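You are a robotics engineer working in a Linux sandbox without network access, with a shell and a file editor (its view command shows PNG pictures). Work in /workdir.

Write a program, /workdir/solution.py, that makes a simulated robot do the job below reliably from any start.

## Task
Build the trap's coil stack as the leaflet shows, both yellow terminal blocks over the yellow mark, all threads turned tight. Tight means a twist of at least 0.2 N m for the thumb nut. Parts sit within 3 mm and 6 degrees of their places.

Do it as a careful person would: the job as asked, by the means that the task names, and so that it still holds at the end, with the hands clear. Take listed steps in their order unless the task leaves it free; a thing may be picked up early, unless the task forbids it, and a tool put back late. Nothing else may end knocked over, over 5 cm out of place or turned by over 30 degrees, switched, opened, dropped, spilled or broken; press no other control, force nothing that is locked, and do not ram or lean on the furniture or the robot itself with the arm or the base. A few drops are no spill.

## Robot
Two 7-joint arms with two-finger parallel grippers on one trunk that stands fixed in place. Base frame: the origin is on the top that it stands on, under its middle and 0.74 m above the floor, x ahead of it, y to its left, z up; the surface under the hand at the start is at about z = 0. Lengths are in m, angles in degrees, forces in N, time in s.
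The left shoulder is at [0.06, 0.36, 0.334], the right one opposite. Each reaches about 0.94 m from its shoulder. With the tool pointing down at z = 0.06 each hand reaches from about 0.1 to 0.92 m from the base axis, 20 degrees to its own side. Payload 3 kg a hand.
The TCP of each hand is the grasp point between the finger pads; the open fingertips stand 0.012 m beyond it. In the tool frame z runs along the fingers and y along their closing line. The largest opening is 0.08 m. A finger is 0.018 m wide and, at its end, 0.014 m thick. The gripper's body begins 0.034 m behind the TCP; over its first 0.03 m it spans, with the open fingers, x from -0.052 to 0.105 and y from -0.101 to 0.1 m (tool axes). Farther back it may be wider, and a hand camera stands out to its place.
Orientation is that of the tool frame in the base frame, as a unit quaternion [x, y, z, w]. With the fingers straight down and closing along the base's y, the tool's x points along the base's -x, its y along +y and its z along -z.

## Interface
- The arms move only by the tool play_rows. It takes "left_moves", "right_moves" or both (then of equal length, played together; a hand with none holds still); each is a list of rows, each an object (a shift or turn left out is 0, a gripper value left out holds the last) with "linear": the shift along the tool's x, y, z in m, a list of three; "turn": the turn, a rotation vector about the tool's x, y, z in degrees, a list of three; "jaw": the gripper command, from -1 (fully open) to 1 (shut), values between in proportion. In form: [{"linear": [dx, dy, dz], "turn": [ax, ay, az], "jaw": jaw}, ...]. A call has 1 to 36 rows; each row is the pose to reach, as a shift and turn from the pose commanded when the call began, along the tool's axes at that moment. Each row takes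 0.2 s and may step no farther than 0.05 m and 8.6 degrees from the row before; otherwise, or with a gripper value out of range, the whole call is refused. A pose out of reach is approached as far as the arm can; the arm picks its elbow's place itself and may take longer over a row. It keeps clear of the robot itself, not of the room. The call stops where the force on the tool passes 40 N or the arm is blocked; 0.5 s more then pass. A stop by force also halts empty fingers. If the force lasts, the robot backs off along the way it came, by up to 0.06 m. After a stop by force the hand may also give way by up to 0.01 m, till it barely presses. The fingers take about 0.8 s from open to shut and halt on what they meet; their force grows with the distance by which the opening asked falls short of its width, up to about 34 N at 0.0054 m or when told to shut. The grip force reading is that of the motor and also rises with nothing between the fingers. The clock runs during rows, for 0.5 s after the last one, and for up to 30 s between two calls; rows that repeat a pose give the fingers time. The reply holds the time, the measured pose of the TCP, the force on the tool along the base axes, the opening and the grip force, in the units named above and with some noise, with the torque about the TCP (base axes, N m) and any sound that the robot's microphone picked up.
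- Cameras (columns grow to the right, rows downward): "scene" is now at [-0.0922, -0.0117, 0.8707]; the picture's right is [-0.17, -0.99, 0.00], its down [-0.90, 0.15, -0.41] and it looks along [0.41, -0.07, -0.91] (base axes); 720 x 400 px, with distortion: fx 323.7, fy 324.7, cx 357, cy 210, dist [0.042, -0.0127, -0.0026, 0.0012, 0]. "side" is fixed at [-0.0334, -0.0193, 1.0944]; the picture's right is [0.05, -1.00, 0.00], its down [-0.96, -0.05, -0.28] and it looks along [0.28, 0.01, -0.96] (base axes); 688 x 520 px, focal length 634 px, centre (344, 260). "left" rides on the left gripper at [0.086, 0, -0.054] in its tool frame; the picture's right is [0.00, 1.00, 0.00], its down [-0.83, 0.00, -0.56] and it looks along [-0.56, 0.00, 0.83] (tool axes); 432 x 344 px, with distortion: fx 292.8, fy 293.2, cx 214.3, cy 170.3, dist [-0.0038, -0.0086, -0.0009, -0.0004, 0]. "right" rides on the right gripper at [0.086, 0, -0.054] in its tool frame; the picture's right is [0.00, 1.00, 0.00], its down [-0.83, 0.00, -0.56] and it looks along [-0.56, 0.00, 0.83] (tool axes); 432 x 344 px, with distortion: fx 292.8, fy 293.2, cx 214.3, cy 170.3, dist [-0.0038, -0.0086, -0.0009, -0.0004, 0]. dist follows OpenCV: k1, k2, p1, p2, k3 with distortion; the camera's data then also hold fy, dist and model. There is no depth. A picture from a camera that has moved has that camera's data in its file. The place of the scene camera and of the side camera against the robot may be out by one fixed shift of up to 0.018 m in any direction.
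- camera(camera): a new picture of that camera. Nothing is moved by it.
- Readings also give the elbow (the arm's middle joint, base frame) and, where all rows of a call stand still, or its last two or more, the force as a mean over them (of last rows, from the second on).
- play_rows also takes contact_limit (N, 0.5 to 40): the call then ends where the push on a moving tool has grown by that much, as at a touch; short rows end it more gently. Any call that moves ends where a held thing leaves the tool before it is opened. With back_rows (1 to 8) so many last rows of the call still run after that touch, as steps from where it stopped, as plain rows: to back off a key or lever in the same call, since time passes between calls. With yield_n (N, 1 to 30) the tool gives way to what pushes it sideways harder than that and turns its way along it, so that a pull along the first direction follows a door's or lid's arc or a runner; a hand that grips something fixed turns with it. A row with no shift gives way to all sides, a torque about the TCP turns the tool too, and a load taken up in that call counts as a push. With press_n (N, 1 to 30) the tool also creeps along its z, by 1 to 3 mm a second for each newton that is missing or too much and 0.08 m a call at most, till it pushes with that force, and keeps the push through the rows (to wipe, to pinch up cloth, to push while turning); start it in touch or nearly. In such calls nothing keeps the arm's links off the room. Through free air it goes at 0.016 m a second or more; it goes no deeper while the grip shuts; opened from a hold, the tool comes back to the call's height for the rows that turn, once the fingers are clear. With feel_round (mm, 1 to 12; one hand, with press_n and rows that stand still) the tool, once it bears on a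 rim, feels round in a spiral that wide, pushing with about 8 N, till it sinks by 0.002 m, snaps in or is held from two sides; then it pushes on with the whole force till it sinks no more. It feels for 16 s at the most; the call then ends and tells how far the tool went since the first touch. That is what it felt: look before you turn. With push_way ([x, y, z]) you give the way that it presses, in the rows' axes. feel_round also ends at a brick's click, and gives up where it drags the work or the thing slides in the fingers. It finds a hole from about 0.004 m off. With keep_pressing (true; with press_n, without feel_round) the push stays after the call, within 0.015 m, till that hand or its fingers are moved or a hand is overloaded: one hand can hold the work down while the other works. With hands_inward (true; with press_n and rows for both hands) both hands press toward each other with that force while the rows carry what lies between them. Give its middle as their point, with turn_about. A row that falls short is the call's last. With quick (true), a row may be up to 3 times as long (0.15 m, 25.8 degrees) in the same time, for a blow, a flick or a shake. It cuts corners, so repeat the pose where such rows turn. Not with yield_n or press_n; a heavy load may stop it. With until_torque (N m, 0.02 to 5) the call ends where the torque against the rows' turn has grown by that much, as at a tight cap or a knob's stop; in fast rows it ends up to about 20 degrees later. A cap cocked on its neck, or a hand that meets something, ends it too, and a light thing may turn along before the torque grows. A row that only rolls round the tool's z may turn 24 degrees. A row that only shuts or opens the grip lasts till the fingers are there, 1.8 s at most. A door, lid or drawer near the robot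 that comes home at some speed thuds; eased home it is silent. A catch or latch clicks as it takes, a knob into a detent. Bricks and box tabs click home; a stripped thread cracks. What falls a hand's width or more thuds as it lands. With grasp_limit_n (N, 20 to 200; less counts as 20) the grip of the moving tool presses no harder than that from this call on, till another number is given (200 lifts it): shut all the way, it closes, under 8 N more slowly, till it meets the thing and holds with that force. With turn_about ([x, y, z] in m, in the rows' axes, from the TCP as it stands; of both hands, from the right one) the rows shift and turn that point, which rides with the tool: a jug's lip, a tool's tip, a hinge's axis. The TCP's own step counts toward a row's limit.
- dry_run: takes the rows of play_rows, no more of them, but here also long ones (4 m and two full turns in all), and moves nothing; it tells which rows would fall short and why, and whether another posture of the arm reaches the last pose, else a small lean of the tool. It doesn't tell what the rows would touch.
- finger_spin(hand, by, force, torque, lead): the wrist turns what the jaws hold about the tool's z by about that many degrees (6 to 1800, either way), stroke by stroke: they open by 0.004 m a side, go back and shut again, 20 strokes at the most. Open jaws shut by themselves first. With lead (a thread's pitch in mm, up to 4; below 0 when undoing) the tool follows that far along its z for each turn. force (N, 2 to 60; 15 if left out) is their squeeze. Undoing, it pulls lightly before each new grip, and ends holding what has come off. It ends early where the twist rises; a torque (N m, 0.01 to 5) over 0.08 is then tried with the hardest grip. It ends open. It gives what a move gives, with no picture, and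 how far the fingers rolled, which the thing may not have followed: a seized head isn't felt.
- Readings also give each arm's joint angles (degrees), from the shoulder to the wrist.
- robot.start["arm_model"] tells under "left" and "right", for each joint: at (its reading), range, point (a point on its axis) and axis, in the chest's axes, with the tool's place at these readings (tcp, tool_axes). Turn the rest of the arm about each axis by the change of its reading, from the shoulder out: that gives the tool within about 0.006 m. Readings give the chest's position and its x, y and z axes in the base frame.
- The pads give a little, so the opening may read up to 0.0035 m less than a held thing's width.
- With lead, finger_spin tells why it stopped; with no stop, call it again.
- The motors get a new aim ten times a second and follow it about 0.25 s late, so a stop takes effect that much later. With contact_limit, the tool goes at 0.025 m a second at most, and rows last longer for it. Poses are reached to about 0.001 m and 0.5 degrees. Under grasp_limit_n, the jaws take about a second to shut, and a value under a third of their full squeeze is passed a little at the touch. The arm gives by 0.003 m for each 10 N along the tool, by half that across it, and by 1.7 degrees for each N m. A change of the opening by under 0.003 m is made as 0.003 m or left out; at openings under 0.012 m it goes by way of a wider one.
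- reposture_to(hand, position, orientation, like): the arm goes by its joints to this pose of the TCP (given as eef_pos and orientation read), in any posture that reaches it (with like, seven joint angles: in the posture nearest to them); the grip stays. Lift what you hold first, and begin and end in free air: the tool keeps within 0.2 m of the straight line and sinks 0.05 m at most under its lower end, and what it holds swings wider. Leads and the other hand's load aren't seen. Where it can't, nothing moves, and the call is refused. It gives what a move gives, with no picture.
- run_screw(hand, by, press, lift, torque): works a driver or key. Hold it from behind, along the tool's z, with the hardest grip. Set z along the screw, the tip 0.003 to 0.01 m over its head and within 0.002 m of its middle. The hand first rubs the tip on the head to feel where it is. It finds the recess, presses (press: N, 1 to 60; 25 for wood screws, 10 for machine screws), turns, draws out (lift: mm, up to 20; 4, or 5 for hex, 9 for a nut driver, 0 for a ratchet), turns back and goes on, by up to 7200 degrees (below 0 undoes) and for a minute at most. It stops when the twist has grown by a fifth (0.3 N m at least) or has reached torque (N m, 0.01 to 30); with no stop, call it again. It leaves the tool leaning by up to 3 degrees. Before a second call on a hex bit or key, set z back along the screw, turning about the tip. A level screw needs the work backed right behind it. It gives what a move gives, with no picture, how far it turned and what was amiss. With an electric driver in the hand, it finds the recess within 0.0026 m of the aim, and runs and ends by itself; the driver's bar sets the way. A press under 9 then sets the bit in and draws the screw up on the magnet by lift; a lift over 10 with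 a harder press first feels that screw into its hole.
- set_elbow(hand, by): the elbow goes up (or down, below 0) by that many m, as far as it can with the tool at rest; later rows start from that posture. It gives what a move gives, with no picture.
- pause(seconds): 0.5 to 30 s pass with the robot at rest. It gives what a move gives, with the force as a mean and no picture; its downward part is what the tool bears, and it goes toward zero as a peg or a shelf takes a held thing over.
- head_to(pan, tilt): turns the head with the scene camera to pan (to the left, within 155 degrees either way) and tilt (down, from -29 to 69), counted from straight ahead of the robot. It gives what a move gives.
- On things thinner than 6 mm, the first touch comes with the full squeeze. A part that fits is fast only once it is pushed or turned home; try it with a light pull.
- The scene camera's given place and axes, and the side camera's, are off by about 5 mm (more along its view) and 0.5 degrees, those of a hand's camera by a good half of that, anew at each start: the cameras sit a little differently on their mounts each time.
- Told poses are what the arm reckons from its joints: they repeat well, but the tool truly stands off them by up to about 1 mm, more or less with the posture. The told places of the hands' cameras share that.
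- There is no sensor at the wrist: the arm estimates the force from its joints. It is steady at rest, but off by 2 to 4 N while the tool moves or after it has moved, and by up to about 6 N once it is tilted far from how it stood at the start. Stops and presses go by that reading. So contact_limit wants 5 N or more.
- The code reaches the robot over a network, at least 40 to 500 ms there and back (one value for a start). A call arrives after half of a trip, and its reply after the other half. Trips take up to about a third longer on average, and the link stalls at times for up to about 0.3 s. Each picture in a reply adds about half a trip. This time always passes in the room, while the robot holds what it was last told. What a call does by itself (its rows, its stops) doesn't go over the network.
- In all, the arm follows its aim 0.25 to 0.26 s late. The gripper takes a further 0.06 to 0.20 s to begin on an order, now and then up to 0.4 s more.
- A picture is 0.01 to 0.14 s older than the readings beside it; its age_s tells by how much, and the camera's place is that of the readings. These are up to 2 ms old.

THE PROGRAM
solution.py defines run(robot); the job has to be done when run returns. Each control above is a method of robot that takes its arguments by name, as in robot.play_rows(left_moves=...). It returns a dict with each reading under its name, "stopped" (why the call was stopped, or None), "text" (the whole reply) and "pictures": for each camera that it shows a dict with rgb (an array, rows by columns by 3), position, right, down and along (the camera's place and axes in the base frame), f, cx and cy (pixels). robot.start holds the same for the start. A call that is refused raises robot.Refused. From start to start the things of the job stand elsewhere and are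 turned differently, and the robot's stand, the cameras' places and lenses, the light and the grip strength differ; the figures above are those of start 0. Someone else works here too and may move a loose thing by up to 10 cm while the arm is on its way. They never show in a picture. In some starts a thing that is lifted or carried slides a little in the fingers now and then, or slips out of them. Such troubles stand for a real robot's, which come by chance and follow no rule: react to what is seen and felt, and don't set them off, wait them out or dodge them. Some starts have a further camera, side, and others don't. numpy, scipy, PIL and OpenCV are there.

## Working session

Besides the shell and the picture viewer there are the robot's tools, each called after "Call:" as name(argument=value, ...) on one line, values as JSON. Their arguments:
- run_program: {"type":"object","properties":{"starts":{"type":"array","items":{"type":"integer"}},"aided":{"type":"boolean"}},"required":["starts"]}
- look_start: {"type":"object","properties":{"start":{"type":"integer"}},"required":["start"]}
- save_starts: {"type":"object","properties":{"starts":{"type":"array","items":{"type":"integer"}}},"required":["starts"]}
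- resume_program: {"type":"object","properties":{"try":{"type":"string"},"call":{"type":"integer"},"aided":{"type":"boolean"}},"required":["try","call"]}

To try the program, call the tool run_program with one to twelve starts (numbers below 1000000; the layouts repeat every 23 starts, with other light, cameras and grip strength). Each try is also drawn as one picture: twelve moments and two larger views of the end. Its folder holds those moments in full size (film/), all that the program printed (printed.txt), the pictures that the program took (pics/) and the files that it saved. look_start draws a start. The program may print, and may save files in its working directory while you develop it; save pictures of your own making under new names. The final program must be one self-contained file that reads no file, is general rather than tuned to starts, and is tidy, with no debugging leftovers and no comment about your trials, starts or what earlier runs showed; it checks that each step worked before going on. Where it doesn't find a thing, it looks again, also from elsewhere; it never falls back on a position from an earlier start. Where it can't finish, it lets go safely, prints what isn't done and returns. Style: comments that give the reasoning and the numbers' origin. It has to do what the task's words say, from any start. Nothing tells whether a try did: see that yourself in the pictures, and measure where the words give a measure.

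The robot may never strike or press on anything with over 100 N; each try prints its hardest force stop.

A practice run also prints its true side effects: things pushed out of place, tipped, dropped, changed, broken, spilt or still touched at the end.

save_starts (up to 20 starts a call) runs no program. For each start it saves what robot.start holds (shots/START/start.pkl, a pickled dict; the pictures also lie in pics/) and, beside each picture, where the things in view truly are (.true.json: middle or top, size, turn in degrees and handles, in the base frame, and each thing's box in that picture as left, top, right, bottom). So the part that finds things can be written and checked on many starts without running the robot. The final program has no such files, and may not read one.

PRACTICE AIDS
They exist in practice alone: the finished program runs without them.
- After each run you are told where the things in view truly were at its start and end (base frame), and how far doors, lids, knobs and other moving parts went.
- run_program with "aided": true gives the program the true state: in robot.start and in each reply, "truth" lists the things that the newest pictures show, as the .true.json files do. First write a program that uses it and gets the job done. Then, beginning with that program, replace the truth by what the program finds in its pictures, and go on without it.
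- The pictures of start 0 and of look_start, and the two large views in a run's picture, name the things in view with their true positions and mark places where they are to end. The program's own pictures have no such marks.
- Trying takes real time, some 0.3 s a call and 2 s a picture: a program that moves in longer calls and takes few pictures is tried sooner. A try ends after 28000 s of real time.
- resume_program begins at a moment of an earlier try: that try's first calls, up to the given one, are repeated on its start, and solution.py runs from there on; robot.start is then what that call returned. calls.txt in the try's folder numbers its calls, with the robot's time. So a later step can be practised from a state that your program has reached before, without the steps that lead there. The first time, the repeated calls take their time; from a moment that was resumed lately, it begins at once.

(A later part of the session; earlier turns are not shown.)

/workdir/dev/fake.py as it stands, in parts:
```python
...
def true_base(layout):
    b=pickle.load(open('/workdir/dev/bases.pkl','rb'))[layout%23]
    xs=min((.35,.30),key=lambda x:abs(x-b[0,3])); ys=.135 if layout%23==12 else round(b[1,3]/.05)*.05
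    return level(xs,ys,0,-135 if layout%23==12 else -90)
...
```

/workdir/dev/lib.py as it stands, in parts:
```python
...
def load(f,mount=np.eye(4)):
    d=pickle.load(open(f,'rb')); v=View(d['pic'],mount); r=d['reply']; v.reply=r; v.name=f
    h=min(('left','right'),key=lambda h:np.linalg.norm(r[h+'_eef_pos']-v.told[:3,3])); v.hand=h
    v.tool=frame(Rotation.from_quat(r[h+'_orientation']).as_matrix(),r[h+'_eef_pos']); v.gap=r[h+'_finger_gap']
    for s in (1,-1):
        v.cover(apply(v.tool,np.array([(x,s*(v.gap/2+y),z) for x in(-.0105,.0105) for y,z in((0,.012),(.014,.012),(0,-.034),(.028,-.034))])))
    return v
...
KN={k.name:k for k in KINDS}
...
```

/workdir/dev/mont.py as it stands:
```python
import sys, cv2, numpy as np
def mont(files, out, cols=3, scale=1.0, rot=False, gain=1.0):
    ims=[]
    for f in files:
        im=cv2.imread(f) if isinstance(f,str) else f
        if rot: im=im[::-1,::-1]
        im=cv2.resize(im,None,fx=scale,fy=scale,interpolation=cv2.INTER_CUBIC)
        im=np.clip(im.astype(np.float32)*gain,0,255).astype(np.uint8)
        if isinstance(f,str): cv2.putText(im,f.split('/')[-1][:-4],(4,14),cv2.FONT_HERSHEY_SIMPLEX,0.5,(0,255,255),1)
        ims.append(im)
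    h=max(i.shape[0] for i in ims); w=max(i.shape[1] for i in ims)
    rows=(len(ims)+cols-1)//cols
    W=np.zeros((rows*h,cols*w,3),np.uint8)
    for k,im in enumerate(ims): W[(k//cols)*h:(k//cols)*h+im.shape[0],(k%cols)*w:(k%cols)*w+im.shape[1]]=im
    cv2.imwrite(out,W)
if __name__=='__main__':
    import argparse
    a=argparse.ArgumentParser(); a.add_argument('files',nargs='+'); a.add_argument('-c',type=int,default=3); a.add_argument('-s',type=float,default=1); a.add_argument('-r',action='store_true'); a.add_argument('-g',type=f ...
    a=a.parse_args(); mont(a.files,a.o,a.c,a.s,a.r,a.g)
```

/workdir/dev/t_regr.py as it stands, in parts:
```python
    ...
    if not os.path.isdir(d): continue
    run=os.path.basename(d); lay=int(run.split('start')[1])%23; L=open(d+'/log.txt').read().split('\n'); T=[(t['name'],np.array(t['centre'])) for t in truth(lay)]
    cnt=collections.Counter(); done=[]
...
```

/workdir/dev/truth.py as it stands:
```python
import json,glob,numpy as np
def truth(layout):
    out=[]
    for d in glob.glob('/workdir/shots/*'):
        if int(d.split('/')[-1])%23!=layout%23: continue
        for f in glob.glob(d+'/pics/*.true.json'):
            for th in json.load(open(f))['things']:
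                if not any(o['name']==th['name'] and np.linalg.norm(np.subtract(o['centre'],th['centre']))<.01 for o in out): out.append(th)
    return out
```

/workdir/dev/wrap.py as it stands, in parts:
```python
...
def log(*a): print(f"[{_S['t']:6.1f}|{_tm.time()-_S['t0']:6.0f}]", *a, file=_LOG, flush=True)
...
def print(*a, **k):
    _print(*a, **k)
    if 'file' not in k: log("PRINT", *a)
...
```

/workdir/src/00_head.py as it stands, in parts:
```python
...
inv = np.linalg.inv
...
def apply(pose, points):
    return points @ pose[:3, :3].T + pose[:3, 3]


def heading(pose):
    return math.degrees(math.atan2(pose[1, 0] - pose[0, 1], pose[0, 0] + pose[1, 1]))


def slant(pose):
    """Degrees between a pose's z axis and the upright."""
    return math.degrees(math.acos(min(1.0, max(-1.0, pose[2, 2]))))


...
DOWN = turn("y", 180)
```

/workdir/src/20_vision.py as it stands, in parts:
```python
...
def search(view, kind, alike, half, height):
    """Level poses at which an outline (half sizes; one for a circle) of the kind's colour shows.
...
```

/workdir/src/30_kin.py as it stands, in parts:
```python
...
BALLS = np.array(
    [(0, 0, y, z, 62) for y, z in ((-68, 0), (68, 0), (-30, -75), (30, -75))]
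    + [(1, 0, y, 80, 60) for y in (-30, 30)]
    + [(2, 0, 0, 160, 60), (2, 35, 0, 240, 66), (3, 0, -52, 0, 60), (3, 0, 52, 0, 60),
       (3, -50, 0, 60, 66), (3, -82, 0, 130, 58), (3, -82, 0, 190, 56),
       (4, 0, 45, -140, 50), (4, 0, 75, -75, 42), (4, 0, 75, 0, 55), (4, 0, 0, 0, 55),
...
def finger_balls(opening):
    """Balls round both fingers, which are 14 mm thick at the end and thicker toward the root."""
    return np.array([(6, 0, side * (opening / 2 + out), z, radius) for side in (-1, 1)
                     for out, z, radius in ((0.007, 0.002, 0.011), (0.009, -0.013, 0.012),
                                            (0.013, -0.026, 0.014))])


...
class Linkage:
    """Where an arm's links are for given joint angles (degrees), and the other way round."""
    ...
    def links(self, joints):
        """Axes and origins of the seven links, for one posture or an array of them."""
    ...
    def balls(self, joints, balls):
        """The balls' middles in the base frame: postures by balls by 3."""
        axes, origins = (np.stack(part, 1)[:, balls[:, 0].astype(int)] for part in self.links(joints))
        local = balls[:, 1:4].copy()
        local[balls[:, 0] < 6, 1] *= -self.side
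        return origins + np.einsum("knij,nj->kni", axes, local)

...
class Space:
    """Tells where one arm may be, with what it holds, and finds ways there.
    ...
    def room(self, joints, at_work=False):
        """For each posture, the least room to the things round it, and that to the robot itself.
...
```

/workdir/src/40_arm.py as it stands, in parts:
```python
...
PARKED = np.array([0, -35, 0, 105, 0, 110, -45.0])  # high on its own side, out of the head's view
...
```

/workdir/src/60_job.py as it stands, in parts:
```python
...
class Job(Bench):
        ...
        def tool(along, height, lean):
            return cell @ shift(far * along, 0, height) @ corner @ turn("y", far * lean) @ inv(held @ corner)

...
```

View /workdir/runs/014_start12/film.png

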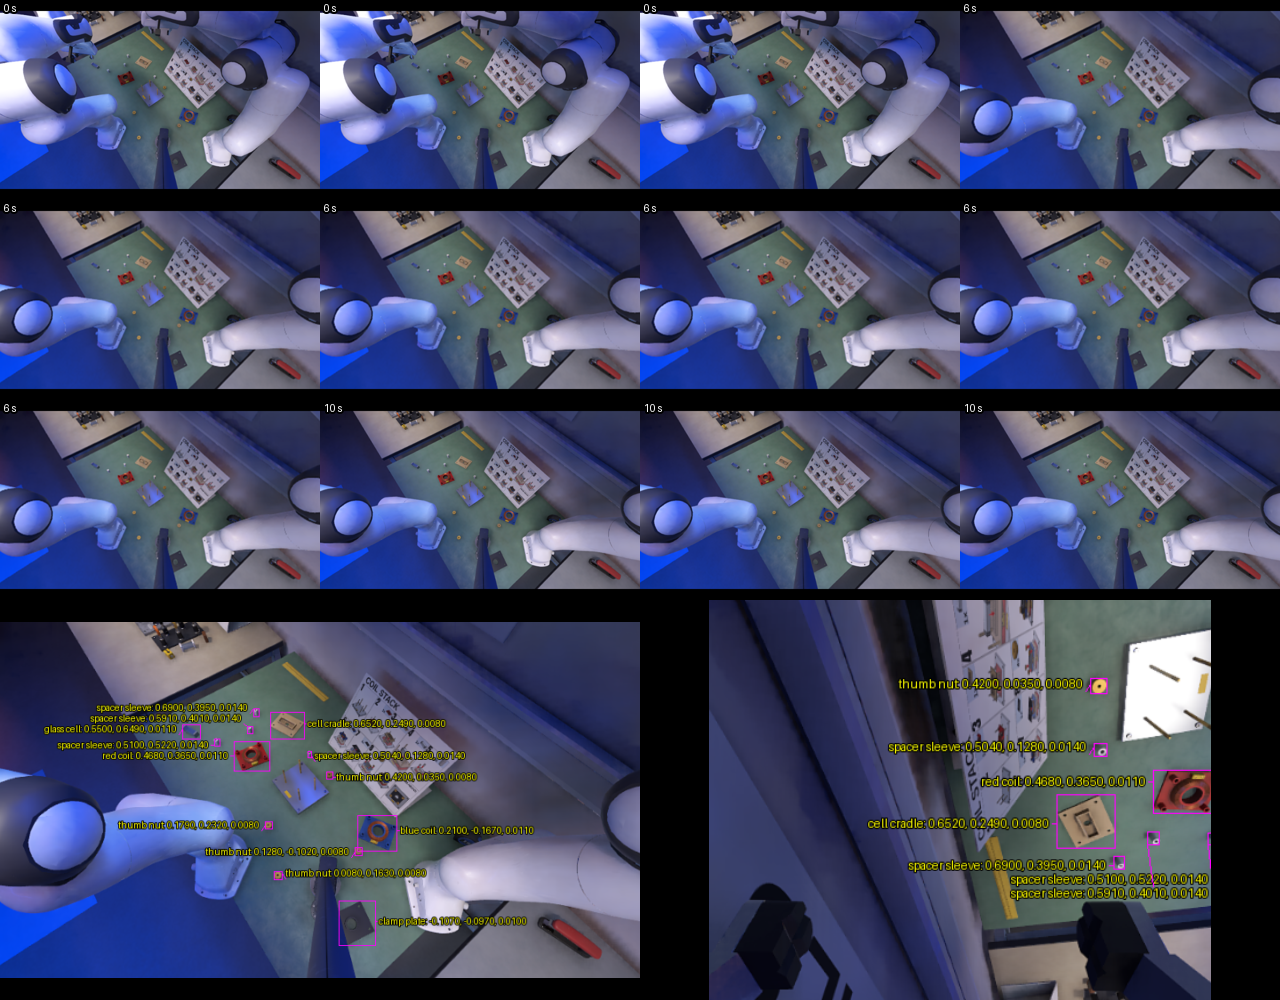

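```bash
cd /workdir/dev && cat > t_wall.py <<'EOF'
from lib import *
import re
Bs=pickle.load(open('bases.pkl','rb'))
print({k:(Bs[k][:2,3].round(2).tolist(),round(heading(Bs[k]))) for k in sorted(Bs) if abs(heading(Bs[k])+90)>3})
for k in sorted(Bs):
    lf=[t for t in truth(k) if t['name']=='leaflet'][0]; print(k,apply(inv(Bs[k]),np.array(lf['centre']))[:2].round(2),round(lf['yaw']-heading(Bs[k])),end='; ')
print()
lk=Linkage(-1); balls=np.vstack([BALLS,finger_balls(.08)])
def report(q,base,tag):
    m=apply(inv(base),lk.balls(q[None],balls)[0]); e=m[:,1]+balls[:,4]; i=e.argmax(); print(tag,'reach along base y %.3f'%e[i],'ball',balls[i,0],'at',m[i].round(3),'r',balls[i,4])
def stop(q0,q1,p):
    path=np.linspace(q0,q1,400); t=lk.links(path)[1][6]; d=np.linalg.norm(t-p,axis=1); print('  fit %.3f'%d.min(),end=' '); return path[d.argmin()]
q0=np.array([40.4,22.3,2.2,81.8,-.7,76,42.6])
for p in ([541,-168.8,549.4],[526.7,-181.6,559.4],[504.8,-201.8,572.2],[489.8,-215.7,581.3]): report(stop(q0,PARKED,np.array(p)/1e3),Bs[12],12)
report(q0,Bs[12],'start'); report(PARKED,Bs[12],'parked')
L=[l for l in open('../runs/014_start4/log.txt') if 'repost r' in l]
num=lambda s:np.array(s.split(),float)
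for a,b in zip(L,L[1:]):
    if 'passed its' in b and 'passed its' not in a:
        report(stop(num(re.search(r' q=\[(.*?)\]',a)[1]),num(re.search(r' q=\[(.*?)\]',b)[1]),num(re.search(r'p=\[(.*?)\]',b)[1])/1e3),Bs[4],4)
# farthest that went well
best=[]
for d in glob.glob('../runs/014_start*'):
    lay=int(d.split('start')[1])%23
    for l in open(d+'/log.txt'):
        if 'repost' in l and 'stopped' not in l and 'REFUSED' not in l:
            q=num(re.search(r' q=\[(.*?)\]',l)[1]); k=Linkage(1 if 'repost l' in l else -1)
            m=apply(inv(Bs[lay]),k.balls(q[None],balls)[0]); e=m[:,1]+balls[:,4]; i=e.argmax(); best.append((round(e[i],3),lay,m[i].round(2).tolist()))
print(sorted({str(b):b for b in best}.values())[::-1][:14])
EOF
python t_wall.py
```

```text
{12: ([0.35, 0.14], -134)}
0 [0.01 0.31] 1; 1 [0.01 0.31] -4; 2 [-0.    0.31] 0; 3 [0.   0.31] 2; 4 [0.06 0.29] 2; 5 [-0.04  0.3 ] 2; 6 [-0.06  0.25] -1; 7 [0.04 0.27] 4; 8 [-0.03  0.3 ] -4; 9 [-0.01  0.31] -1; 10 [-0.04  0.29] 2; 11 [-0.02  0.27] -4; 12 [0.12 0.31] -2; 13 [-0.01  0.24] -8; 14 [-0.06  0.31] 1; 15 [0.07 0.32] 1; 16 [-0.07  0.26] -1; 17 [0.02 0.3 ] -5; 18 [-0.01  0.3 ] -1; 19 [0.01 0.31] -1; 20 [0.09 0.24] 1; 21 [0.08 0.26] 0; 22 [0.08 0.29] -3; 
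  fit 0.001 12 reach along base y 0.449 ball 6.0 at [0.122 0.419 0.614] r 0.03
  fit 0.008 12 reach along base y 0.456 ball 6.0 at [0.138 0.426 0.623] r 0.03
  fit 0.018 12 reach along base y 0.465 ball 6.0 at [0.162 0.435 0.637] r 0.03
  fit 0.024 12 reach along base y 0.470 ball 6.0 at [0.18  0.44  0.646] r 0.03
start reach along base y 0.269 ball 0.0 at [0.572 0.207 0.334] r 0.062
parked reach along base y 0.464 ball 6.0 at [0.352 0.434 0.706] r 0.03
  fit 0.003 4 reach along base y 0.403 ball 6.0 at [0.374 0.383 0.32 ] r 0.02
  fit 0.002 4 reach along base y 0.409 ball 6.0 at [0.294 0.379 0.381] r 0.03
  fit 0.003 4 reach along base y 0.404 ball 6.0 at [0.377 0.384 0.32 ] r 0.02
[(np.float64(0.397), 4, [0.35, 0.38, 0.32]), (np.float64(0.393), 4, [0.7, 0.37, 0.32]), (np.float64(0.386), 4, [0.69, 0.34, 0.47]), (np.float64(0.382), 1, [0.29, 0.37, 0.33]), (np.float64(0.378), 4, [0.04, 0.35, 0.51]), (np.float64(0.376), 4, [-0.22, 0.36, 0.33]), (np.float64(0.375), 4, [0.43, 0.36, 0.32]), (np.float64(0.368), 1, [-0.0, 0.34, 0.58]), (np.float64(0.363), 1, [0.16, 0.31, 0.43]), (np.float64(0.362), 4, [-0.5, 0.34, 0.33]), (np.float64(0.36), 4, [0.59, 0.33, 0.33]), (np.float64(0.36), 4, [0.1, 0.33, 0.51]), (np.float64(0.358), 13, [-0.15, 0.34, 0.45]), (np.float64(0.355), 11, [-0.62, 0.33, 0.34])]
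```

```bash
cd /workdir && python - <<'EOF'
import cv2,numpy as np,glob
ims=[cv2.imread(f'shots/{s}/pics/'+[f.split('/')[-1] for f in glob.glob(f'shots/{s}/pics/*scene.png')][0]) for s in (12,35,4,58)]
ims=[np.clip(i*1.5,0,255).astype(np.uint8) for i in ims]
cv2.imwrite('/tmp/m.png',np.vstack([np.hstack(ims[:2]),np.hstack(ims[2:])]))
EOF
```

```text
(no output)
```

View /tmp/m.png

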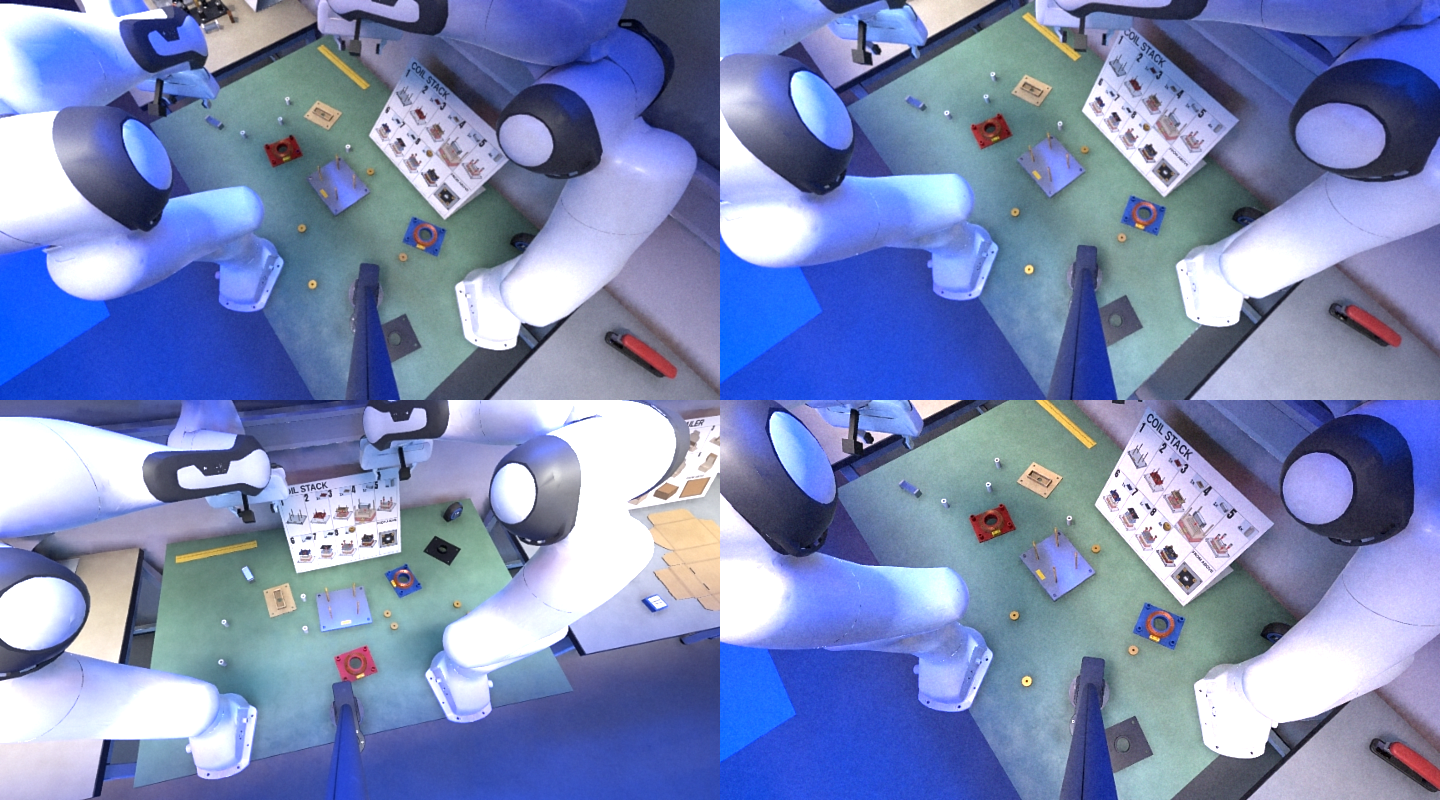

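```bash
cd /workdir && grep -h REFUSED runs/014_*/log.txt | sed 's/^[^R]*//; s/[0-9.-]\+/N/g' | sort | uniq -c; grep -n "choose_pick\|REFUSED\|PRINT\|route.*NONE" runs/014_start11/log.txt | cut -c1-150 | tail -32; echo; grep -B3 "fell short" runs/014_start5/log.txt runs/014_start16/log.txt runs/014_start11/log.txt -h | cut -c1-200
```

```text
    141 REFUSED reposture_to it found no way there; nothing moved
450:[ 818.8|  1425] REFUSED reposture_to it found no way there; nothing moved
453:[ 820.3|  1427] REFUSED reposture_to it found no way there; nothing moved
456:[ 821.4|  1428] REFUSED reposture_to it found no way there; nothing moved
457:[ 821.4|  1428] PRINT Trying again: no way was found for the left arm.
458:[ 821.4|  1431]   choose_pick (1.6s) left thumb nut at [ 167.62 -368.43] tilt 45 cost 8.86
459:[ 821.4|  1433] REFUSED reposture_to it found no way there; nothing moved
462:[ 826.4|  1435] REFUSED reposture_to it found no way there; nothing moved
465:[ 828.4|  1437] REFUSED reposture_to it found no way there; nothing moved
466:[ 828.4|  1437] PRINT Trying again: no way was found for the left arm.
468:[ 829.4|  1441]   choose_pick (1.5s) right thumb nut at [ 167.62 -368.43] tilt 55 cost 9.10
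472:[ 838.4|  1450] REFUSED reposture_to it found no way there; nothing moved
476:[ 841.6|  1453] REFUSED reposture_to it found no way there; nothing moved
479:[ 842.9|  1454] REFUSED reposture_to it found no way there; nothing moved
480:[ 842.9|  1454] PRINT Trying again: no way was found for the right arm.
481:[ 842.9|  1457]   choose_pick (1.6s) right thumb nut at [ 167.62 -368.43] tilt 55 cost 8.52
482:[ 842.9|  1459] REFUSED reposture_to it found no way there; nothing moved
485:[ 848.0|  1462] REFUSED reposture_to it found no way there; nothing moved
488:[ 849.4|  1464] REFUSED reposture_to it found no way there; nothing moved
489:[ 849.4|  1464] PRINT Trying again: no way was found for the right arm.
490:[ 849.4|  1467]   choose_pick (1.5s) right thumb nut at [ 167.62 -368.43] tilt 55 cost 8.59
493:[ 854.1|  1472] REFUSED reposture_to it found no way there; nothing moved
496:[ 855.8|  1473] REFUSED reposture_to it found no way there; nothing moved
499:[ 857.5|  1475] REFUSED reposture_to it found no way there; nothing moved
500:[ 857.5|  1475] PRINT Trying again: no way was found for the right arm.
501:[ 857.5|  1478]   choose_pick (1.5s) right thumb nut at [ 167.62 -368.43] tilt -23 cost 9.28
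504:[ 864.6|  1484] REFUSED reposture_to it found no way there; nothing moved
507:[ 866.1|  1486] REFUSED reposture_to it found no way there; nothing moved
510:[ 868.0|  1488] REFUSED reposture_to it found no way there; nothing moved
511:[ 868.0|  1488] PRINT Trying again: no way was found for the right arm.
513:[ 869.0|  1488] PRINT Giving up: the thumb nut could not be put on.
518:[ 875.2|  1495] PRINT Not put on: thumb nut, thumb nut.
519:[ 875.2|  1495] PRINT end t=875 real=1495

[ 220.6|   372] #115 camera right
[ 220.6|   373]   note (0.3s) sleeve 163.6,298.0,0 m0.63
[ 222.2|   374] #116 play_r r  p=[163.1 296.5  96.7] F=[0.1, -1.1, 2.4] gap=30.1/0.1   
[ 222.2|   374] PRINT Trying again: the right arm fell short of its aim.
--
[ 227.6|   384] #119 camera right
[ 227.6|   385]   note (0.7s) sleeve 163.3,297.9,0 m0.62
[ 229.2|   386] #120 play_r r  p=[165.2 296.7  95.6] F=[-0.4, 0.1, 2.3] gap=30.1/0.0   
[ 229.2|   386] PRINT Trying again: the right arm fell short of its aim.
--
[ 234.1|   397] #123 camera right
[ 234.1|   397]   note (0.3s) sleeve 163.2,297.5,0 m0.56
[ 235.6|   398] #124 play_r r  p=[165.3 297.1  96.5] F=[0.8, -0.6, 2.2] gap=30.1/0.1   
[ 235.6|   398] PRINT Trying again: the right arm fell short of its aim.
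--
[ 242.6|   424] #120 camera right
[ 242.6|   425]   note (0.4s) sleeve 240.9,362.1,-0 m0.66
[ 244.8|   427] #121 play_r r  p=[242.9 361.7  74.1] F=[-2.4, 1.9, 1.0] gap=29.4/0.1   
[ 244.8|   427] PRINT Trying again: the right arm fell short of its aim.
--
[ 250.4|   437]   note (0.3s) sleeve 241.0,361.9,-0 m0.65
[ 252.3|   438] #126 play_r r  p=[241.6 361.4  70.6] F=[-2.2, 0.5, 2.5] gap=29.4/0.1   
[ 253.3|   439] #127 play_r r {'contact_limit': 7} p=[241.9 361.3  70.7] F=[-2.1, 0.5, 2.4] gap=29.4/0.0   
[ 253.3|   439] PRINT Trying again: the right arm fell short of its aim.
--
[  49.4|    83] #19 camera right
[  49.4|    84]   note (1.0s) red 74.2,185.3,141 m0.64
[  51.6|    86] #20 play_r r  p=[ 73.8 184.4  65.5] F=[-0.1, -0.1, 0.3] gap=80.0/0.1   
[  51.6|    86] PRINT Trying again: the right arm fell short of its aim.
```

```bash
cd /workdir && cat dev/x_margin.py; tail -5 runs/014_start11/calls.txt | cut -c1-300; ls runs; grep -l -i "dry" runs/*/printed.txt runs/*/log.txt | head; for f in $(grep -l -i "dry\|fall short" runs/*/printed.txt | head -3); do echo $f; head -c 1500 $f; done
```

```text
def parts(link,q,opening=.05):
    B=np.vstack([BALLS,finger_balls(opening)]); M=link.balls(q[None],B)[0]; out={}
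    for name,bl,lo in (('foot',POST[:1],1),('plate',POST[1:2],1),('bar',POST[2:3],1),('oped',pedestal(-link.side),1),('own',pedestal(link.side),3)):
        d=distances(M,bl)-B[:,4]; d[B[:,0]<lo]=9; out[name]=(round(float(d.min()),3),int(d.argmin()))
    P=np.linalg.norm(M[B[:,0]>=4,None]-M[None,B[:,0]<=2],axis=2)-B[B[:,0]>=4,4,None]-B[B[:,0]<=2,4]
    out['self']=(round(float(P.min()),3),int(np.flatnonzero(B[:,0]>=4)[P.min(1).argmin()]))
    return out

SEL=[('left', [36.1, 40.0, 53.2, 123.1, -50.0, 42.2, 2.3], 'bar', 0.011, 13), ('left', [70.1, 9.7, 7.3, 149.3, 33.0, 25.8, 55.8], 'bar', 0.013, 13), ('right', [30.8, 35.0, 52.2, 128.9, -47.4, 38.0, -8.0], 'bar', 0.013, 13), ('left', [38.6, 13.5, 34.5, 149.6, -22.1, 20.6, -131.9], 'bar', 0.014, 13), ('right', [32.7, 13.2, 40.2, 150.7, -24.3, 20.9, -157.9], 'bar', 0.016, 13), ('right', [26.7, 13.1, 46.8, 152.5, -27.9, 20.7, -137.9], 'bar', 0.018, 13), ('right', [24.9, -2.9, 53.5, 164.0, -5.1, 47.2, -7.8], 'bar', 0.02, 13), ('left', [56.5, 14.0, 28.6, 155.4, 140.8, -28.5, -189.8], 'bar', 0.02, 14), ('left', [21.9, 17.9, 51.3, 148.6, -36.0, 24.1, -133.7], 'bar', 0.022, 13), ('right', [35.7, 6.2, 34.9, 155.3, -10.4, 19.9, -99.7], 'bar', 0.025, 13), ('right', [34.3, 8.4, 37.1, 156.2, -16.8, 17.8, -94.9], 'bar', 0.026, 13), ('left', [16.0, 32.0, 59.3, 139.5, -52.9, 34.9, -106.6], 'bar', 0.027, 13), ('right', [70.9, 22.9, 10.5, 130.3, 25.4, 23.1, 90.3], 'bar', 0.028, 11), ('left', [40.6, 0.5, 36.1, 166.1, -1.2, 13.6, -72.2], 'bar', 0.029, 13), ('right', [20.6, -9.1, 56.7, 167.8, 5.5, 47.3, -11.9], 'bar', 0.031, 13), ('left', [48.8, 21.6, 25.5, 134.9, -20.5, 26.9, -43.9], 'bar', 0.037, 13), ('right', [59.0, 26.3, 20.2, 125.1, -17.1, 31.2, -10.0], 'bar', 0.039, 12), ('right', [22.5, -35.4, 91.9, 162.6, -131.6, -9.1, 25.5], 'foot',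 0.02, 33), ('right', [69.2, 40.6, 6.2, 96.3, 16.2, 42.1, 86.8], 'oped', 0.011, 24), ('left', [47.2, 62.3, 45.7, 75.8, -46.4, 60.9, -80.3], 'oped', 0.014, 13), ('left', [55.6, 73.3, 39.1, 54.0, -11.5, 47.9, 113.6], 'oped', 0.015, 13), ('right', [47.6, 62.1, 44.8, 72.4, -44.4, 62.9, -38.3], 'oped', 0.019, 13), ('right', [67.9, 50.3, 9.3, 82.0, 32.2, 37.8, 94.0], 'oped', 0.02, 13), ('left', [60.2, 68.8, 28.3, 50.4, -12.8, 68.8, 77.6], 'oped', 0.021, 13), ('right', [56.6, 61.8, 27.0, 73.2, -30.5, 22.1, -180.0], 'oped', 0.023, 13), ('right', [52.9, 35.5, 23.6, 110.9, 27.6, 37.9, 70.1], 'oped', 0.023, 24), ('right', [64.0, 60.1, 14.9, 61.2, -14.9, 60.4, -137.0], 'oped', 0.027, 13), ('left', [61.1, 46.6, 17.7, 88.1, -17.3, 48.0, -62.8], 'oped', 0.032, 13), ('right', [65.1, 46.1, 11.3, 87.3, -11.1, 47.6, -134.5], 'oped', 0.033, 13), ('left', [67.4, 29.2, 9.0, 118.6, 20.4, 30.1, 87.6], 'oped', 0.034, 24), ('left', [60.9, 47.4, 17.2, 87.0, -17.0, 48.2, -95.7], 'oped', 0.035, 13), ('left', [66.5, 36.5, 12.2, 105.6, -11.5, 39.1, -94.6], 'oped', 0.04, 32), ('left', [-25.5, 18.7, 70.8, 162.1, 155.5, -27.6, -130.3], 'own', 0.006, 24), ('left', [-27.3, 15.6, 54.8, 158.9, 155.5, -29.6, -153.7], 'own', 0.011, 24), ('left', [-55.3, 7.7, 38.1, 162.5, 159.9, -27.4, -177.7], 'own', 0.013, 24), ('left', [6.4, 4.4, 5.3, 164.6, -147.2, -22.7, -154.9], 'own', 0.016, 32), ('right', [-10.8, 12.4, 39.2, 161.5, 152.0, -26.2, -169.2], 'own', 0.023, 24), ('right', [-8.1, 10.0, 30.0, 163.5, 153.0, -24.2, -176.6], 'own', 0.027, 24), ('right', [34.1, 9.9, 24.6, 162.8, 150.0, -24.2, -182.1], 'own', 0.029, 32), ('left', [30.3, 7.0, 28.6, 162.2, 155.0, -26.8, -187.1], 'own', 0.033, 27), ('left', [-37.2, 7.0, -12.3, 160.8, -154.0, -26.2, -164.2], 'own', 0.034, 32), ('right', [15.5, 10.5, 29.7, 161.6, 151.7,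 -25.6, -179.3], 'own', 0.04, 32), ('left', [44.9, 10.1, -8.9, 159.5, -147.7, -24.1, -163.2], 'own', 0.041, 32), ('right', [39.8, 7.3, 26.9, 152.2, 10.1, 49.7, 13.9], 'plate', 0.025, 22), ('right', [45.5, 2.6, 22.2, 154.4, 13.1, 51.8, 12.2], 'plate', 0.028, 22), ('right', [42.8, 4.3, 24.7, 155.7, 21.5, 47.2, 18.3], 'plate', 0.03, 22), ('left', [43.2, 6.6, 25.2, 152.6, 19.3, 47.9, 19.5], 'plate', 0.032, 21), ('right', [88.9, -0.9, 42.1, 163.4, -54.7, 36.3, -29.8], 'plate', 0.037, 33), ('right', [9.3, 4.4, 61.4, 163.5, -15.2, 14.9, -95.6], 'plate', 0.039, 23), ('left', [25.4, -1.5, 41.8, 163.0, -10.4, 32.1, -16.4], 'plate', 0.04, 27), ('right', [-9.3, 9.4, 73.8, 163.6, -33.8, 16.4, -83.0], 'plate', 0.043, 23), ('left', [128.2, 35.5, -87.9, 168.1, -149.1, -10.8, 57.7], 'self', 0.003, 16), ('left', [-32.1, 42.5, 84.7, 163.7, -77.7, 43.5, -158.0], 'self', 0.009, 12), ('right', [-35.5, 46.1, 84.2, 162.8, -79.3, 46.8, -179.3], 'self', 0.013, 12), ('left', [-34.1, 40.6, 90.3, 164.6, -62.2, 55.8, 28.2], 'self', 0.016, 12), ('right', [-27.3, 35.1, 92.8, 167.6, -48.2, 62.5, 27.4], 'self', 0.017, 12), ('left', [-72.1, 36.9, 96.1, 165.8, -45.6, 65.7, 27.8], 'self', 0.031, 12)]
def _run(robot):
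    job=Job(robot); job.park(); v=job.head_view(); job.leaflet=find_leaflet(v); job.base=sightings(v,[BASE])[0].pose
    k={-15:0,-5:1,5:2,15:3}[min((-15,-5,5,15),key=lambda y:abs(y-job.base[1,3]*100))]
    for a in job.arms: a.set_jaws(.05)
    for name,q,what,d,ball in sorted(SEL[k::4]):
        arm=[a for a in job.arms if a.name==name][0]; q=np.array(q)
        try:
            if job.active not in (None,arm): job.travel(job.active,PARKED)
            sp=job.space(arm)
            if sp.clearance(q[None])[0]<0: continue
            rng=np.random.default_rng(0); c=q+rng.normal(0,7,(300,7)); c=c[room_to_limits(c)>4]
            c=c[np.argsort(-sp.clearance(c))[:25]]; q0=max(c,key=lambda x:min(v[0] for v in parts(arm.linkage,x).values()))
            job.travel(arm,q0); path=np.linspace(q0,q,7); last=None
            for p in path[1:]:
                if not arm.swing(p): break
                last=p
            near=lambda x:min(parts(arm.linkage,x).items(),key=lambda y:y[1])
            if last is path[-1] or (last is not None and np.allclose(last,q)): print('OK  ',what,d,ball,near(arm.joints()))
            else:
                print('REF ',what,d,ball,'ok',near(arm.joints()),'refused',near(p))
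                way=offset(arm.aim,arm.linkage.tool(q)); rows=[dict(linear=(way[:3]*i/4).tolist(),turn=np.degrees(way[3:]*i/4).tolist()) for i in range(1,5)]
                print('    dry',robot._r.dry_run(**{name+'_moves':rows})['text'][:330].replace('\n',' '))
                try: arm.slide(arm.linkage.tool(q)); print('    slid',near(arm.joints()))
                except Trouble as t: print('    short',six(arm.linkage.tool(q),arm.pose()),near(arm.joints()))
            job.travel(arm,q0)
        except Trouble as t: print('TROUBLE',what,d,t)
294 868.0 s reposture_to
295 869.0 s play_rows
296 870.2 s reposture_to
297 872.6 s reposture_to
298 875.2 s reposture_to
004_start0
005_start0
006_start0
007_start0
008_start0
009_start0
010_start0
010_start13
010_start4
011_start13
011_start17
011_start22
011_start7
012_start0
012_start2
012_start4
012_start8
013_start0
013_start1
013_start16
013_start19
013_start2
013_start3
013_start4
013_start8
014_start0
014_start1
014_start10
014_start11
014_start12
014_start13
014_start16
014_start4
014_start5
014_start6
014_start7
014_start9
runs/011_start13/printed.txt
runs/011_start17/printed.txt
runs/011_start22/printed.txt
runs/011_start7/printed.txt
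runs/011_start13/log.txt
runs/011_start17/log.txt
runs/011_start22/log.txt
runs/011_start7/log.txt
runs/005_start0/printed.txt
move left t=2.1 rt=1.3 err=[-0.8  0.2 -0.7] ang=[-0.23 -0.11  0.  ] F=[0.4, -2.9, -1.0] gap=0.0799 gf=0.0 q=[6.6, -40.2, -11.3, 147.9, -7.4, 71.8, 0.2] stop=None pics=[]
move right t=3.2 rt=0.7 err=[-0.5 -0.8 -0.1] ang=[ 0.23 -0.23 -0.11] F=[1.2, 0.5, 1.5] gap=0.0799 gf=0.1 q=[4.5, -38.5, 4.7, 150.2, 3.3, 68.0, 7.0] stop=None pics=[]
move right t=5.4 rt=1.3 err=[-1.2 -0.3 -0.7] ang=[-0.46  0.11  0.23] F=[1.0, -0.8, 0.6] gap=0.0799 gf=0.0 q=[16.6, -13.6, 34.6, 153.4, 11.9, 38.9, 40.8] stop=None pics=[]
move right t=6.8 rt=1.7 err=[0.1 0.6 0.2] ang=[ 0.34  0.   -0.34] F=[1.2, 0.7, 2.2] gap=0.0799 gf=0.0 q=[14.8, -6.9, 36.1, 154.9, 8.3, 30.7, 43.8] stop=None pics=[]
move right t=8.1 rt=0.8 err=[-0.2 -0.8 -0.1] ang=[-0.   -0.11  0.11] F=[1.6, -0.5, 1.4] gap=0.0799 gf=0.0 q=[16.7, -13.8, 34.3, 153.7, 12.9, 38.2, 40.3] stop=None pics=[]
move right t=10.5 rt=1.5 err=[ 0.   0.4 -0.2] ang=[0.04 0.16 0.16] F=[2.0, 0.8, -0.1] gap=0.0799 gf=0.2 q=[23.7, -13.7, 23.4, 154.9, 8.9, 38.3, -20.8] stop=None pics=[]
move right t=11.8 rt=1.6 err=[ 0.1 -0.6 -0.2] ang=[-0.11  0.2  -0.1 ] F=[2.3, -0.4, 1.1] gap=0.0799 gf=0.1 q=[22.5, -7.4, 24.5, 156.2, 6.1, 30.9, -18.5] stop=None pics=[]
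move right t=13.1 rt=0.8 err=[0.3 0.9 0.4] ang=[ 0.06 -0.1   0.1 ] F=[1.7, 0.2, 0.6] gap=0.0799 gf=0.1 q=[23.6, -13.9, 23.4, 154.9, 9.0, 38.3, -20.7] stop=None pics=[]
move right t=15.6 rt=1.4 err=[-0.  -0.4  0.3] ang=[-0.3   0.17 -0.  ] F=[0.7, 1.1, 2.5] gap=0.0799 gf=0.0 q=[28.8, -10.0, 15.0, 151.6, 3.9, 38.4, -79runs/011_start13/printed.txt
OK   own 0.011 24 ('own', (0.01, 24))
OK   plate 0.04 27 ('plate', (0.04, 27))
OK   bar 0.029 13 ('plate', (0.029, 23))
OK   oped 0.034 24 ('oped', (0.035, 24))
OK   bar 0.013 13 ('bar', (0.012, 13))
REF  self 0.013 12 ok ('self', (0.028, 12)) refused ('self', (0.013, 12))
    dry every row is in reach
    slid ('self', (0.02, 12))
REF  own 0.027 24 ok ('own', (0.052, 24)) refused ('own', (0.027, 24))
    dry right hand would fall short: row 4 (row 4: the arm would meet the robot's body; short by 0.006 m and 1.0 degrees; no clear posture reaches the last pose from here; it does with the tool turned by [10.0, 10.0, -4.0] degrees about the base axes)
    short [-4.08 -3.63 -2.25  0.15 -0.64  0.19] ('own', (0.031, 24))
OK   own 0.04 32 ('own', (0.039, 32))
TROUBLE foot 0.02 the right arm was stopped on its way: stopped (right hand): the arm was blocked (arm near the robot's body); the commanded pose is now the measured one
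OK   bar 0.018 13 ('bar', (0.019, 13))
OK   bar 0.025 13 ('bar', (0.024, 13))
OK   plate 0.03 22 ('plate', (0.029, 22))
REF  oped 0.019 13 ok ('oped', (0.054, 13)) refused ('oped', (0.019, 13))
    dry right hand would fall short: row 4 (row 4: the arm would meet the other arm; short by 0.013 m and 2.0 degrees; no clear posture reaches the last pose from here; it does with the tool turned by [11.0, 11.0, 0.0] degrees about the base axes)
    short [ 8.5  -8.81 -8.7   0.5  -0.72  2.04] ('oped', (0.031, 13))
OK   oped 0.023 24 ('oped', (0.023, 24))
end t=212 rearuns/011_start17/printed.txt
OK   own 0.013 24 ('own', (0.013, 24))
REF  self 0.016 12 ok ('self', (0.03, 12)) refused ('self', (0.016, 12))
    dry every row is in reach
    slid ('self', (0.022, 12))
OK   plate 0.032 21 ('plate', (0.032, 21))
REF  own 0.041 32 ok ('own', (0.07, 32)) refused ('own', (0.041, 32))
    dry left hand would fall short: row 4 (row 4: the arm would meet the robot's body; short by 0.004 m and 0.0 degrees; no clear posture reaches the last pose from here; it does with the tool turned by [-3.0, 15.0, 0.0] degrees about the base axes)
    slid ('own', (0.043, 32))
OK   oped 0.035 13 ('oped', (0.037, 13))
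OK   plate 0.043 23 ('plate', (0.042, 23))
OK   bar 0.031 13 ('bar', (0.031, 13))
OK   bar 0.02 13 ('bar', (0.021, 13))
OK   bar 0.013 13 ('bar', (0.011, 13))
REF  own 0.029 32 ok ('own', (0.059, 32)) refused ('own', (0.029, 32))
    dry right hand would fall short: row 3, 4 (row 3: the arm would meet the robot's body; short by 0.003 m and 0.0 degrees; no clear posture reaches the last pose from here; it does with the tool turned by [-11.0, 10.0, -3.0] degrees about the base axes)
    short [-8.21 -8.31 -4.19  0.98 -1.43  0.2 ] ('own', (0.038, 32))
OK   bar 0.026 13 ('bar', (0.023, 13))
OK   oped 0.027 13 ('oped', (0.028, 13))
REF  oped 0.02 13 ok ('oped', (0.061, 13)) refused ('oped', (0.02, 13))
    dry right hand would fall short: row 4 (row 4: the arm would meet the robot's body; short by 0.004 m and 0.0 degrees; no clear posture reaches the last pose from here; it does with t
```

```bash
cd /workdir && for s in 1 11 5 13 16 9 7 10 6; do echo "== $s"; awk '/choose_pick/{p=$0; sub(/.*s\) /,"",p)} /PRINT/{q=$0; sub(/.*PRINT /,"",q); print p" => "q}' runs/014_start$s/log.txt | grep -v "built\|end t\|Not put" | sed 's/Trying again: //' | cut -c1-130; done
```

```text
== 1
left blue coil at [ 498.68 -255.28] tilt 0 cost 0.80 => the blue coil slipped out of the fingers.
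left thumb nut at [ 172.41 -344.72] tilt -23 cost 5.42 => no way was found for the left arm.
left thumb nut at [ 172.41 -344.72] tilt -23 cost 4.71 => no way was found for the left arm.
left thumb nut at [ 172.41 -344.72] tilt -23 cost 4.79 => no way was found for the left arm.
left thumb nut at [ 172.41 -344.72] tilt -23 cost 5.08 => no way was found for the left arm.
left thumb nut at [ 172.41 -344.72] tilt -23 cost 5.68 => no way was found for the left arm.
left thumb nut at [ 172.41 -344.72] tilt 55 cost 6.71 => no way was found for the left arm.
left thumb nut at [ 172.41 -344.72] tilt 55 cost 6.53 => no way was found for the left arm.
left thumb nut at [ 172.41 -344.72] tilt 55 cost 6.74 => no way was found for the left arm.
left thumb nut at [ 172.41 -344.72] tilt 45 cost 6.73 => no way was found for the left arm.
left thumb nut at [ 172.41 -344.72] tilt -23 cost 8.01 => no way was found for the left arm.
right thumb nut at [ 172.41 -344.72] tilt 55 cost 8.10 => no way was found for the right arm.
right thumb nut at [ 172.41 -344.72] tilt 55 cost 7.60 => no way was found for the right arm.
right thumb nut at [ 172.41 -344.72] tilt 55 cost 7.60 => Giving up: the thumb nut could not be put on.
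== 11
right red coil at [ 74.51 184.73] tilt 15 cost 2.99 => the right arm fell short of its aim.
right spacer sleeve at [319.21  83.35] tilt 0 cost 1.27 => neither arm can reach the spacer sleeve.
right spacer sleeve at [319.21  83.35] tilt 0 cost 1.27 => neither arm can reach the spacer sleeve.
left spacer sleeve at [456.88   5.57] tilt 0 cost 1.61 => the spacer sleeve is not where it was.
left spacer sleeve at [456.73   5.83] tilt 0 cost 1.99 => the spacer sleeve is not where it was.
left thumb nut at [ 167.62 -368.43] tilt -23 cost 6.99 => no way was found for the left arm.
left thumb nut at [ 167.62 -368.43] tilt -23 cost 6.57 => no way was found for the left arm.
left thumb nut at [ 167.62 -368.43] tilt -23 cost 7.26 => no way was found for the left arm.
left thumb nut at [ 167.62 -368.43] tilt 55 cost 7.61 => no way was found for the left arm.
left thumb nut at [ 167.62 -368.43] tilt 55 cost 7.75 => no way was found for the left arm.
left thumb nut at [ 167.62 -368.43] tilt -23 cost 8.58 => no way was found for the left arm.
left thumb nut at [ 167.62 -368.43] tilt 55 cost 8.97 => no way was found for the left arm.
left thumb nut at [ 167.62 -368.43] tilt 45 cost 8.86 => no way was found for the left arm.
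right thumb nut at [ 167.62 -368.43] tilt 55 cost 9.10 => no way was found for the right arm.
right thumb nut at [ 167.62 -368.43] tilt 55 cost 8.52 => no way was found for the right arm.
right thumb nut at [ 167.62 -368.43] tilt 55 cost 8.59 => no way was found for the right arm.
right thumb nut at [ 167.62 -368.43] tilt -23 cost 9.28 => no way was found for the right arm.
right thumb nut at [ 167.62 -368.43] tilt -23 cost 9.28 => Giving up: the thumb nut could not be put on.
== 5
right spacer sleeve at [162.55 297.83] tilt -23 cost 4.52 => no way was found for the right arm.
right spacer sleeve at [162.55 297.83] tilt -23 cost 3.83 => the right arm fell short of its aim.
right spacer sleeve at [163.58 297.95] tilt -23 cost 3.75 => the right arm fell short of its aim.
right spacer sleeve at [163.3  297.89] tilt -23 cost 3.79 => the right arm fell short of its aim.
right spacer sleeve at [163.21 297.5 ] tilt -23 cost 3.86 => no way was found for the right arm.
right spacer sleeve at [163.21 297.5 ] tilt 45 cost 5.88 => no way was found for the right arm.
right spacer sleeve at [163.21 297.5 ] tilt -30 cost 6.18 => no way was found for the right arm.
right spacer sleeve at [163.21 297.5 ] tilt -30 cost 6.20 => no way was found for the right arm.
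right thumb nut at [ 238.37 -501.08] tilt 0 cost 3.96 => the thumb nut needs another grip.
== 13
left spacer sleeve at [515.59 313.39] tilt 0 cost 1.22 => the jaws shut to 0 mm, which is not a spacer sleeve.
left spacer sleeve at [514.38 313.23] tilt 0 cost 0.36 => the spacer sleeve is not where it was.
left spacer sleeve at [423.11 370.26] tilt 45 cost 5.57 => The spacer sleeve did not go on; aiming anew.
left spacer sleeve at [423.11 370.26] tilt 45 cost 5.57 => The spacer sleeve did not go on; aiming anew.
left spacer sleeve at [423.11 370.26] tilt 45 cost 5.57 => The spacer sleeve did not go on; aiming anew.
left spacer sleeve at [423.11 370.26] tilt 45 cost 5.57 => the spacer sleeve does not go on.
left thumb nut at [ 211.9  -332.22] tilt 0 cost 2.81 => no way was found for the left arm.
left thumb nut at [ 211.9  -332.22] tilt 0 cost 2.71 => no way was found for the left arm.
left thumb nut at [ 211.9  -332.22] tilt 0 cost 2.70 => no way was found for the left arm.
left thumb nut at [ 211.9  -332.22] tilt 0 cost 2.72 => no way was found for the left arm.
== 16
right spacer sleeve at [245.23 358.6 ] tilt 15 cost 3.23 => the right arm fell short of its aim.
right spacer sleeve at [240.9  362.11] tilt 15 cost 2.80 => the right arm fell short of its aim.
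left blue coil at [ 196.48 -462.78] tilt 45 cost 6.76 => no way was found for the left arm.
right thumb nut at [ 224.68 -583.82] tilt 0 cost 4.56 => no way was found for the right arm.
== 9
left glass cell at [339.97 424.43] tilt 0 cost 3.36 => no way was found for the left arm.
left spacer sleeve at [152.09 563.33] tilt -15 cost 4.34 => the jaws shut to 0 mm, which is not a spacer sleeve.
left spacer sleeve at [149.9  564.07] tilt -15 cost 3.95 => the spacer sleeve is not where it was.
left spacer sleeve at [220.41 505.1 ] tilt -15 cost 4.37 => no way was found for the left arm.
left spacer sleeve at [240. 520.] tilt 0 cost 3.89 => the spacer sleeve cannot go on as it is held.
== 7
right glass cell at [144.19 147.78] tilt 0 cost 2.33 => the glass cell cannot go on as it is held.
right spacer sleeve at [188.43 258.74] tilt 0 cost 3.10 => the spacer sleeve slipped out of the fingers.
right thumb nut at [ 240. -480.] tilt 0 cost 4.03 => the thumb nut slipped out of the fingers.
right thumb nut at [ 188.05 -572.49] tilt 0 cost 3.01 => the thumb nut needs another grip.
right thumb nut at [ 188.02 -571.04] tilt 0 cost 2.78 => no way was found for the right arm.
== 10
left spacer sleeve at [254.05 500.39] tilt 0 cost 3.95 => the spacer sleeve needs another grip.
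left clamp plate at [  65.48 -189.99] tilt -15 cost 3.03 => the clamp plate is not where it was.
left clamp plate at [  56.65 -192.06] tilt -15 cost 2.80 => the clamp plate is not where it was.
left clamp plate at [  56.76 -191.28] tilt -15 cost 3.53 => the clamp plate is not where it was.
left clamp plate at [  56.33 -192.07] tilt -15 cost 3.98 => the clamp plate is not where it was.
left clamp plate at [  56.33 -192.07] tilt -15 cost 3.98 => Looking from elsewhere: no way was found for the left arm.
left clamp plate at [  56.84 -191.36] tilt 15 cost 3.92 => no way was found for the left arm.
== 6
right cell cradle at [358.41 350.63] tilt 0 cost 0.72 => the fingers met something over the cell cradle.
right cell cradle at [357.77 352.14] tilt 0 cost 1.21 => the cell cradle is not where it was.
right spacer sleeve at [219.56 438.52] tilt -30 cost 5.35 => no way was found for the right arm.
right spacer sleeve at [219.56 438.52] tilt -30 cost 5.18 => neither arm can reach the spacer sleeve.
```

```bash
cd /workdir/dev && cat > t_park.py <<'EOF'
from lib import *
lk=Linkage(-1); balls=np.vstack([BALLS,finger_balls(.08)])
for q in ([0,-35,0,105,0,110,-45],[0,-55,0,125,0,105,-45],[0,-60,0,130,0,105,-45],[0,-60,0,130,0,90,-45],[0,-65,0,135,0,100,-45],[0,-65,0,135,0,100,0],[0,-55,0,135,0,95,0],[0,-60,0,125,0,115,0]):
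    q=np.array(q,float); m=lk.balls(q[None],balls)[0]; sp=Space(lk,[],[],.08)
    print(q,'tcp',lk.tool(q)[:3,3],'slant',round(slant(lk.tool(q)@DOWN)),'fwd %.3f back %.3f side %.3f top %.2f'%((m[:,0]+balls[:,4]).max()-.06,(m[:,0]-balls[:,4]).min()-.06,(np.abs(m[:,1]+.36)+balls[:,4]).max(),(m[:,2]+balls[:,4]).max()),np.round(sp.room(q[None]),3).ravel())
Bs=pickle.load(open('bases.pkl','rb')); P=[]
for k in Bs: P+=[apply(inv(Bs[k]),np.array(t['centre'])) for t in truth(k) if t['name'] in KN]
print(np.min(P,0),np.max(P,0))
for k in (4,13,12,1,9): print(k,[(t['name'],apply(inv(Bs[k]),np.array(t['centre'])).round(2).tolist(),t['size']) for t in truth(k) if t['name'] not in KN and t['name']!='leaflet'])
EOF
python t_park.py
```

```text
[  0. -35.   0. 105.   0. 110. -45.] tcp [ 0.367 -0.36   0.642] slant 0 fwd 0.390 back -0.175 side 0.130 top 0.90 [0.137 0.205]
[  0. -55.   0. 125.   0. 105. -45.] tcp [ 0.287 -0.36   0.593] slant 5 fwd 0.304 back -0.272 side 0.130 top 0.85 [0.137 0.182]
[  0. -60.   0. 130.   0. 105. -45.] tcp [ 0.266 -0.36   0.574] slant 5 fwd 0.283 back -0.292 side 0.130 top 0.83 [0.137 0.175]
[  0. -60.   0. 130.   0.  90. -45.] tcp [ 0.314 -0.36   0.608] slant 20 fwd 0.312 back -0.292 side 0.130 top 0.86 [0.137 0.175]
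[  0. -65.   0. 135.   0. 100. -45.] tcp [ 0.264 -0.36   0.563] slant 10 fwd 0.275 back -0.312 side 0.130 top 0.82 [0.137 0.169]
[  0. -65.   0. 135.   0. 100.   0.] tcp [ 0.264 -0.36   0.563] slant 10 fwd 0.245 back -0.312 side 0.130 top 0.82 [0.137 0.169]
[  0. -55.   0. 135.   0.  95.   0.] tcp [ 0.318 -0.36   0.532] slant 5 fwd 0.305 back -0.272 side 0.130 top 0.79 [0.137 0.169]
[  0. -60.   0. 125.   0. 115.   0.] tcp [ 0.229 -0.36   0.594] slant 0 fwd 0.221 back -0.292 side 0.130 top 0.86 [0.137 0.182]
[-0.535 -0.283  0.008] [0.544 0.232 0.014]
4 [('tape measure', [0.54, 0.34, 0.03], [0.072, 0.032, 0.067]), ('ruler', [-0.44, 0.35, 0.0], [0.312, 0.034, 0.003])]
13 [('ruler', [-0.46, 0.36, 0.0], [0.312, 0.034, 0.003]), ('tape measure', [0.52, 0.35, 0.03], [0.072, 0.032, 0.067])]
12 []
1 [('ruler', [-0.44, 0.37, 0.0], [0.312, 0.034, 0.003]), ('tape measure', [0.54, 0.35, 0.03], [0.072, 0.032, 0.067])]
9 [('ruler', [-0.45, 0.36, 0.0], [0.312, 0.034, 0.003])]
```

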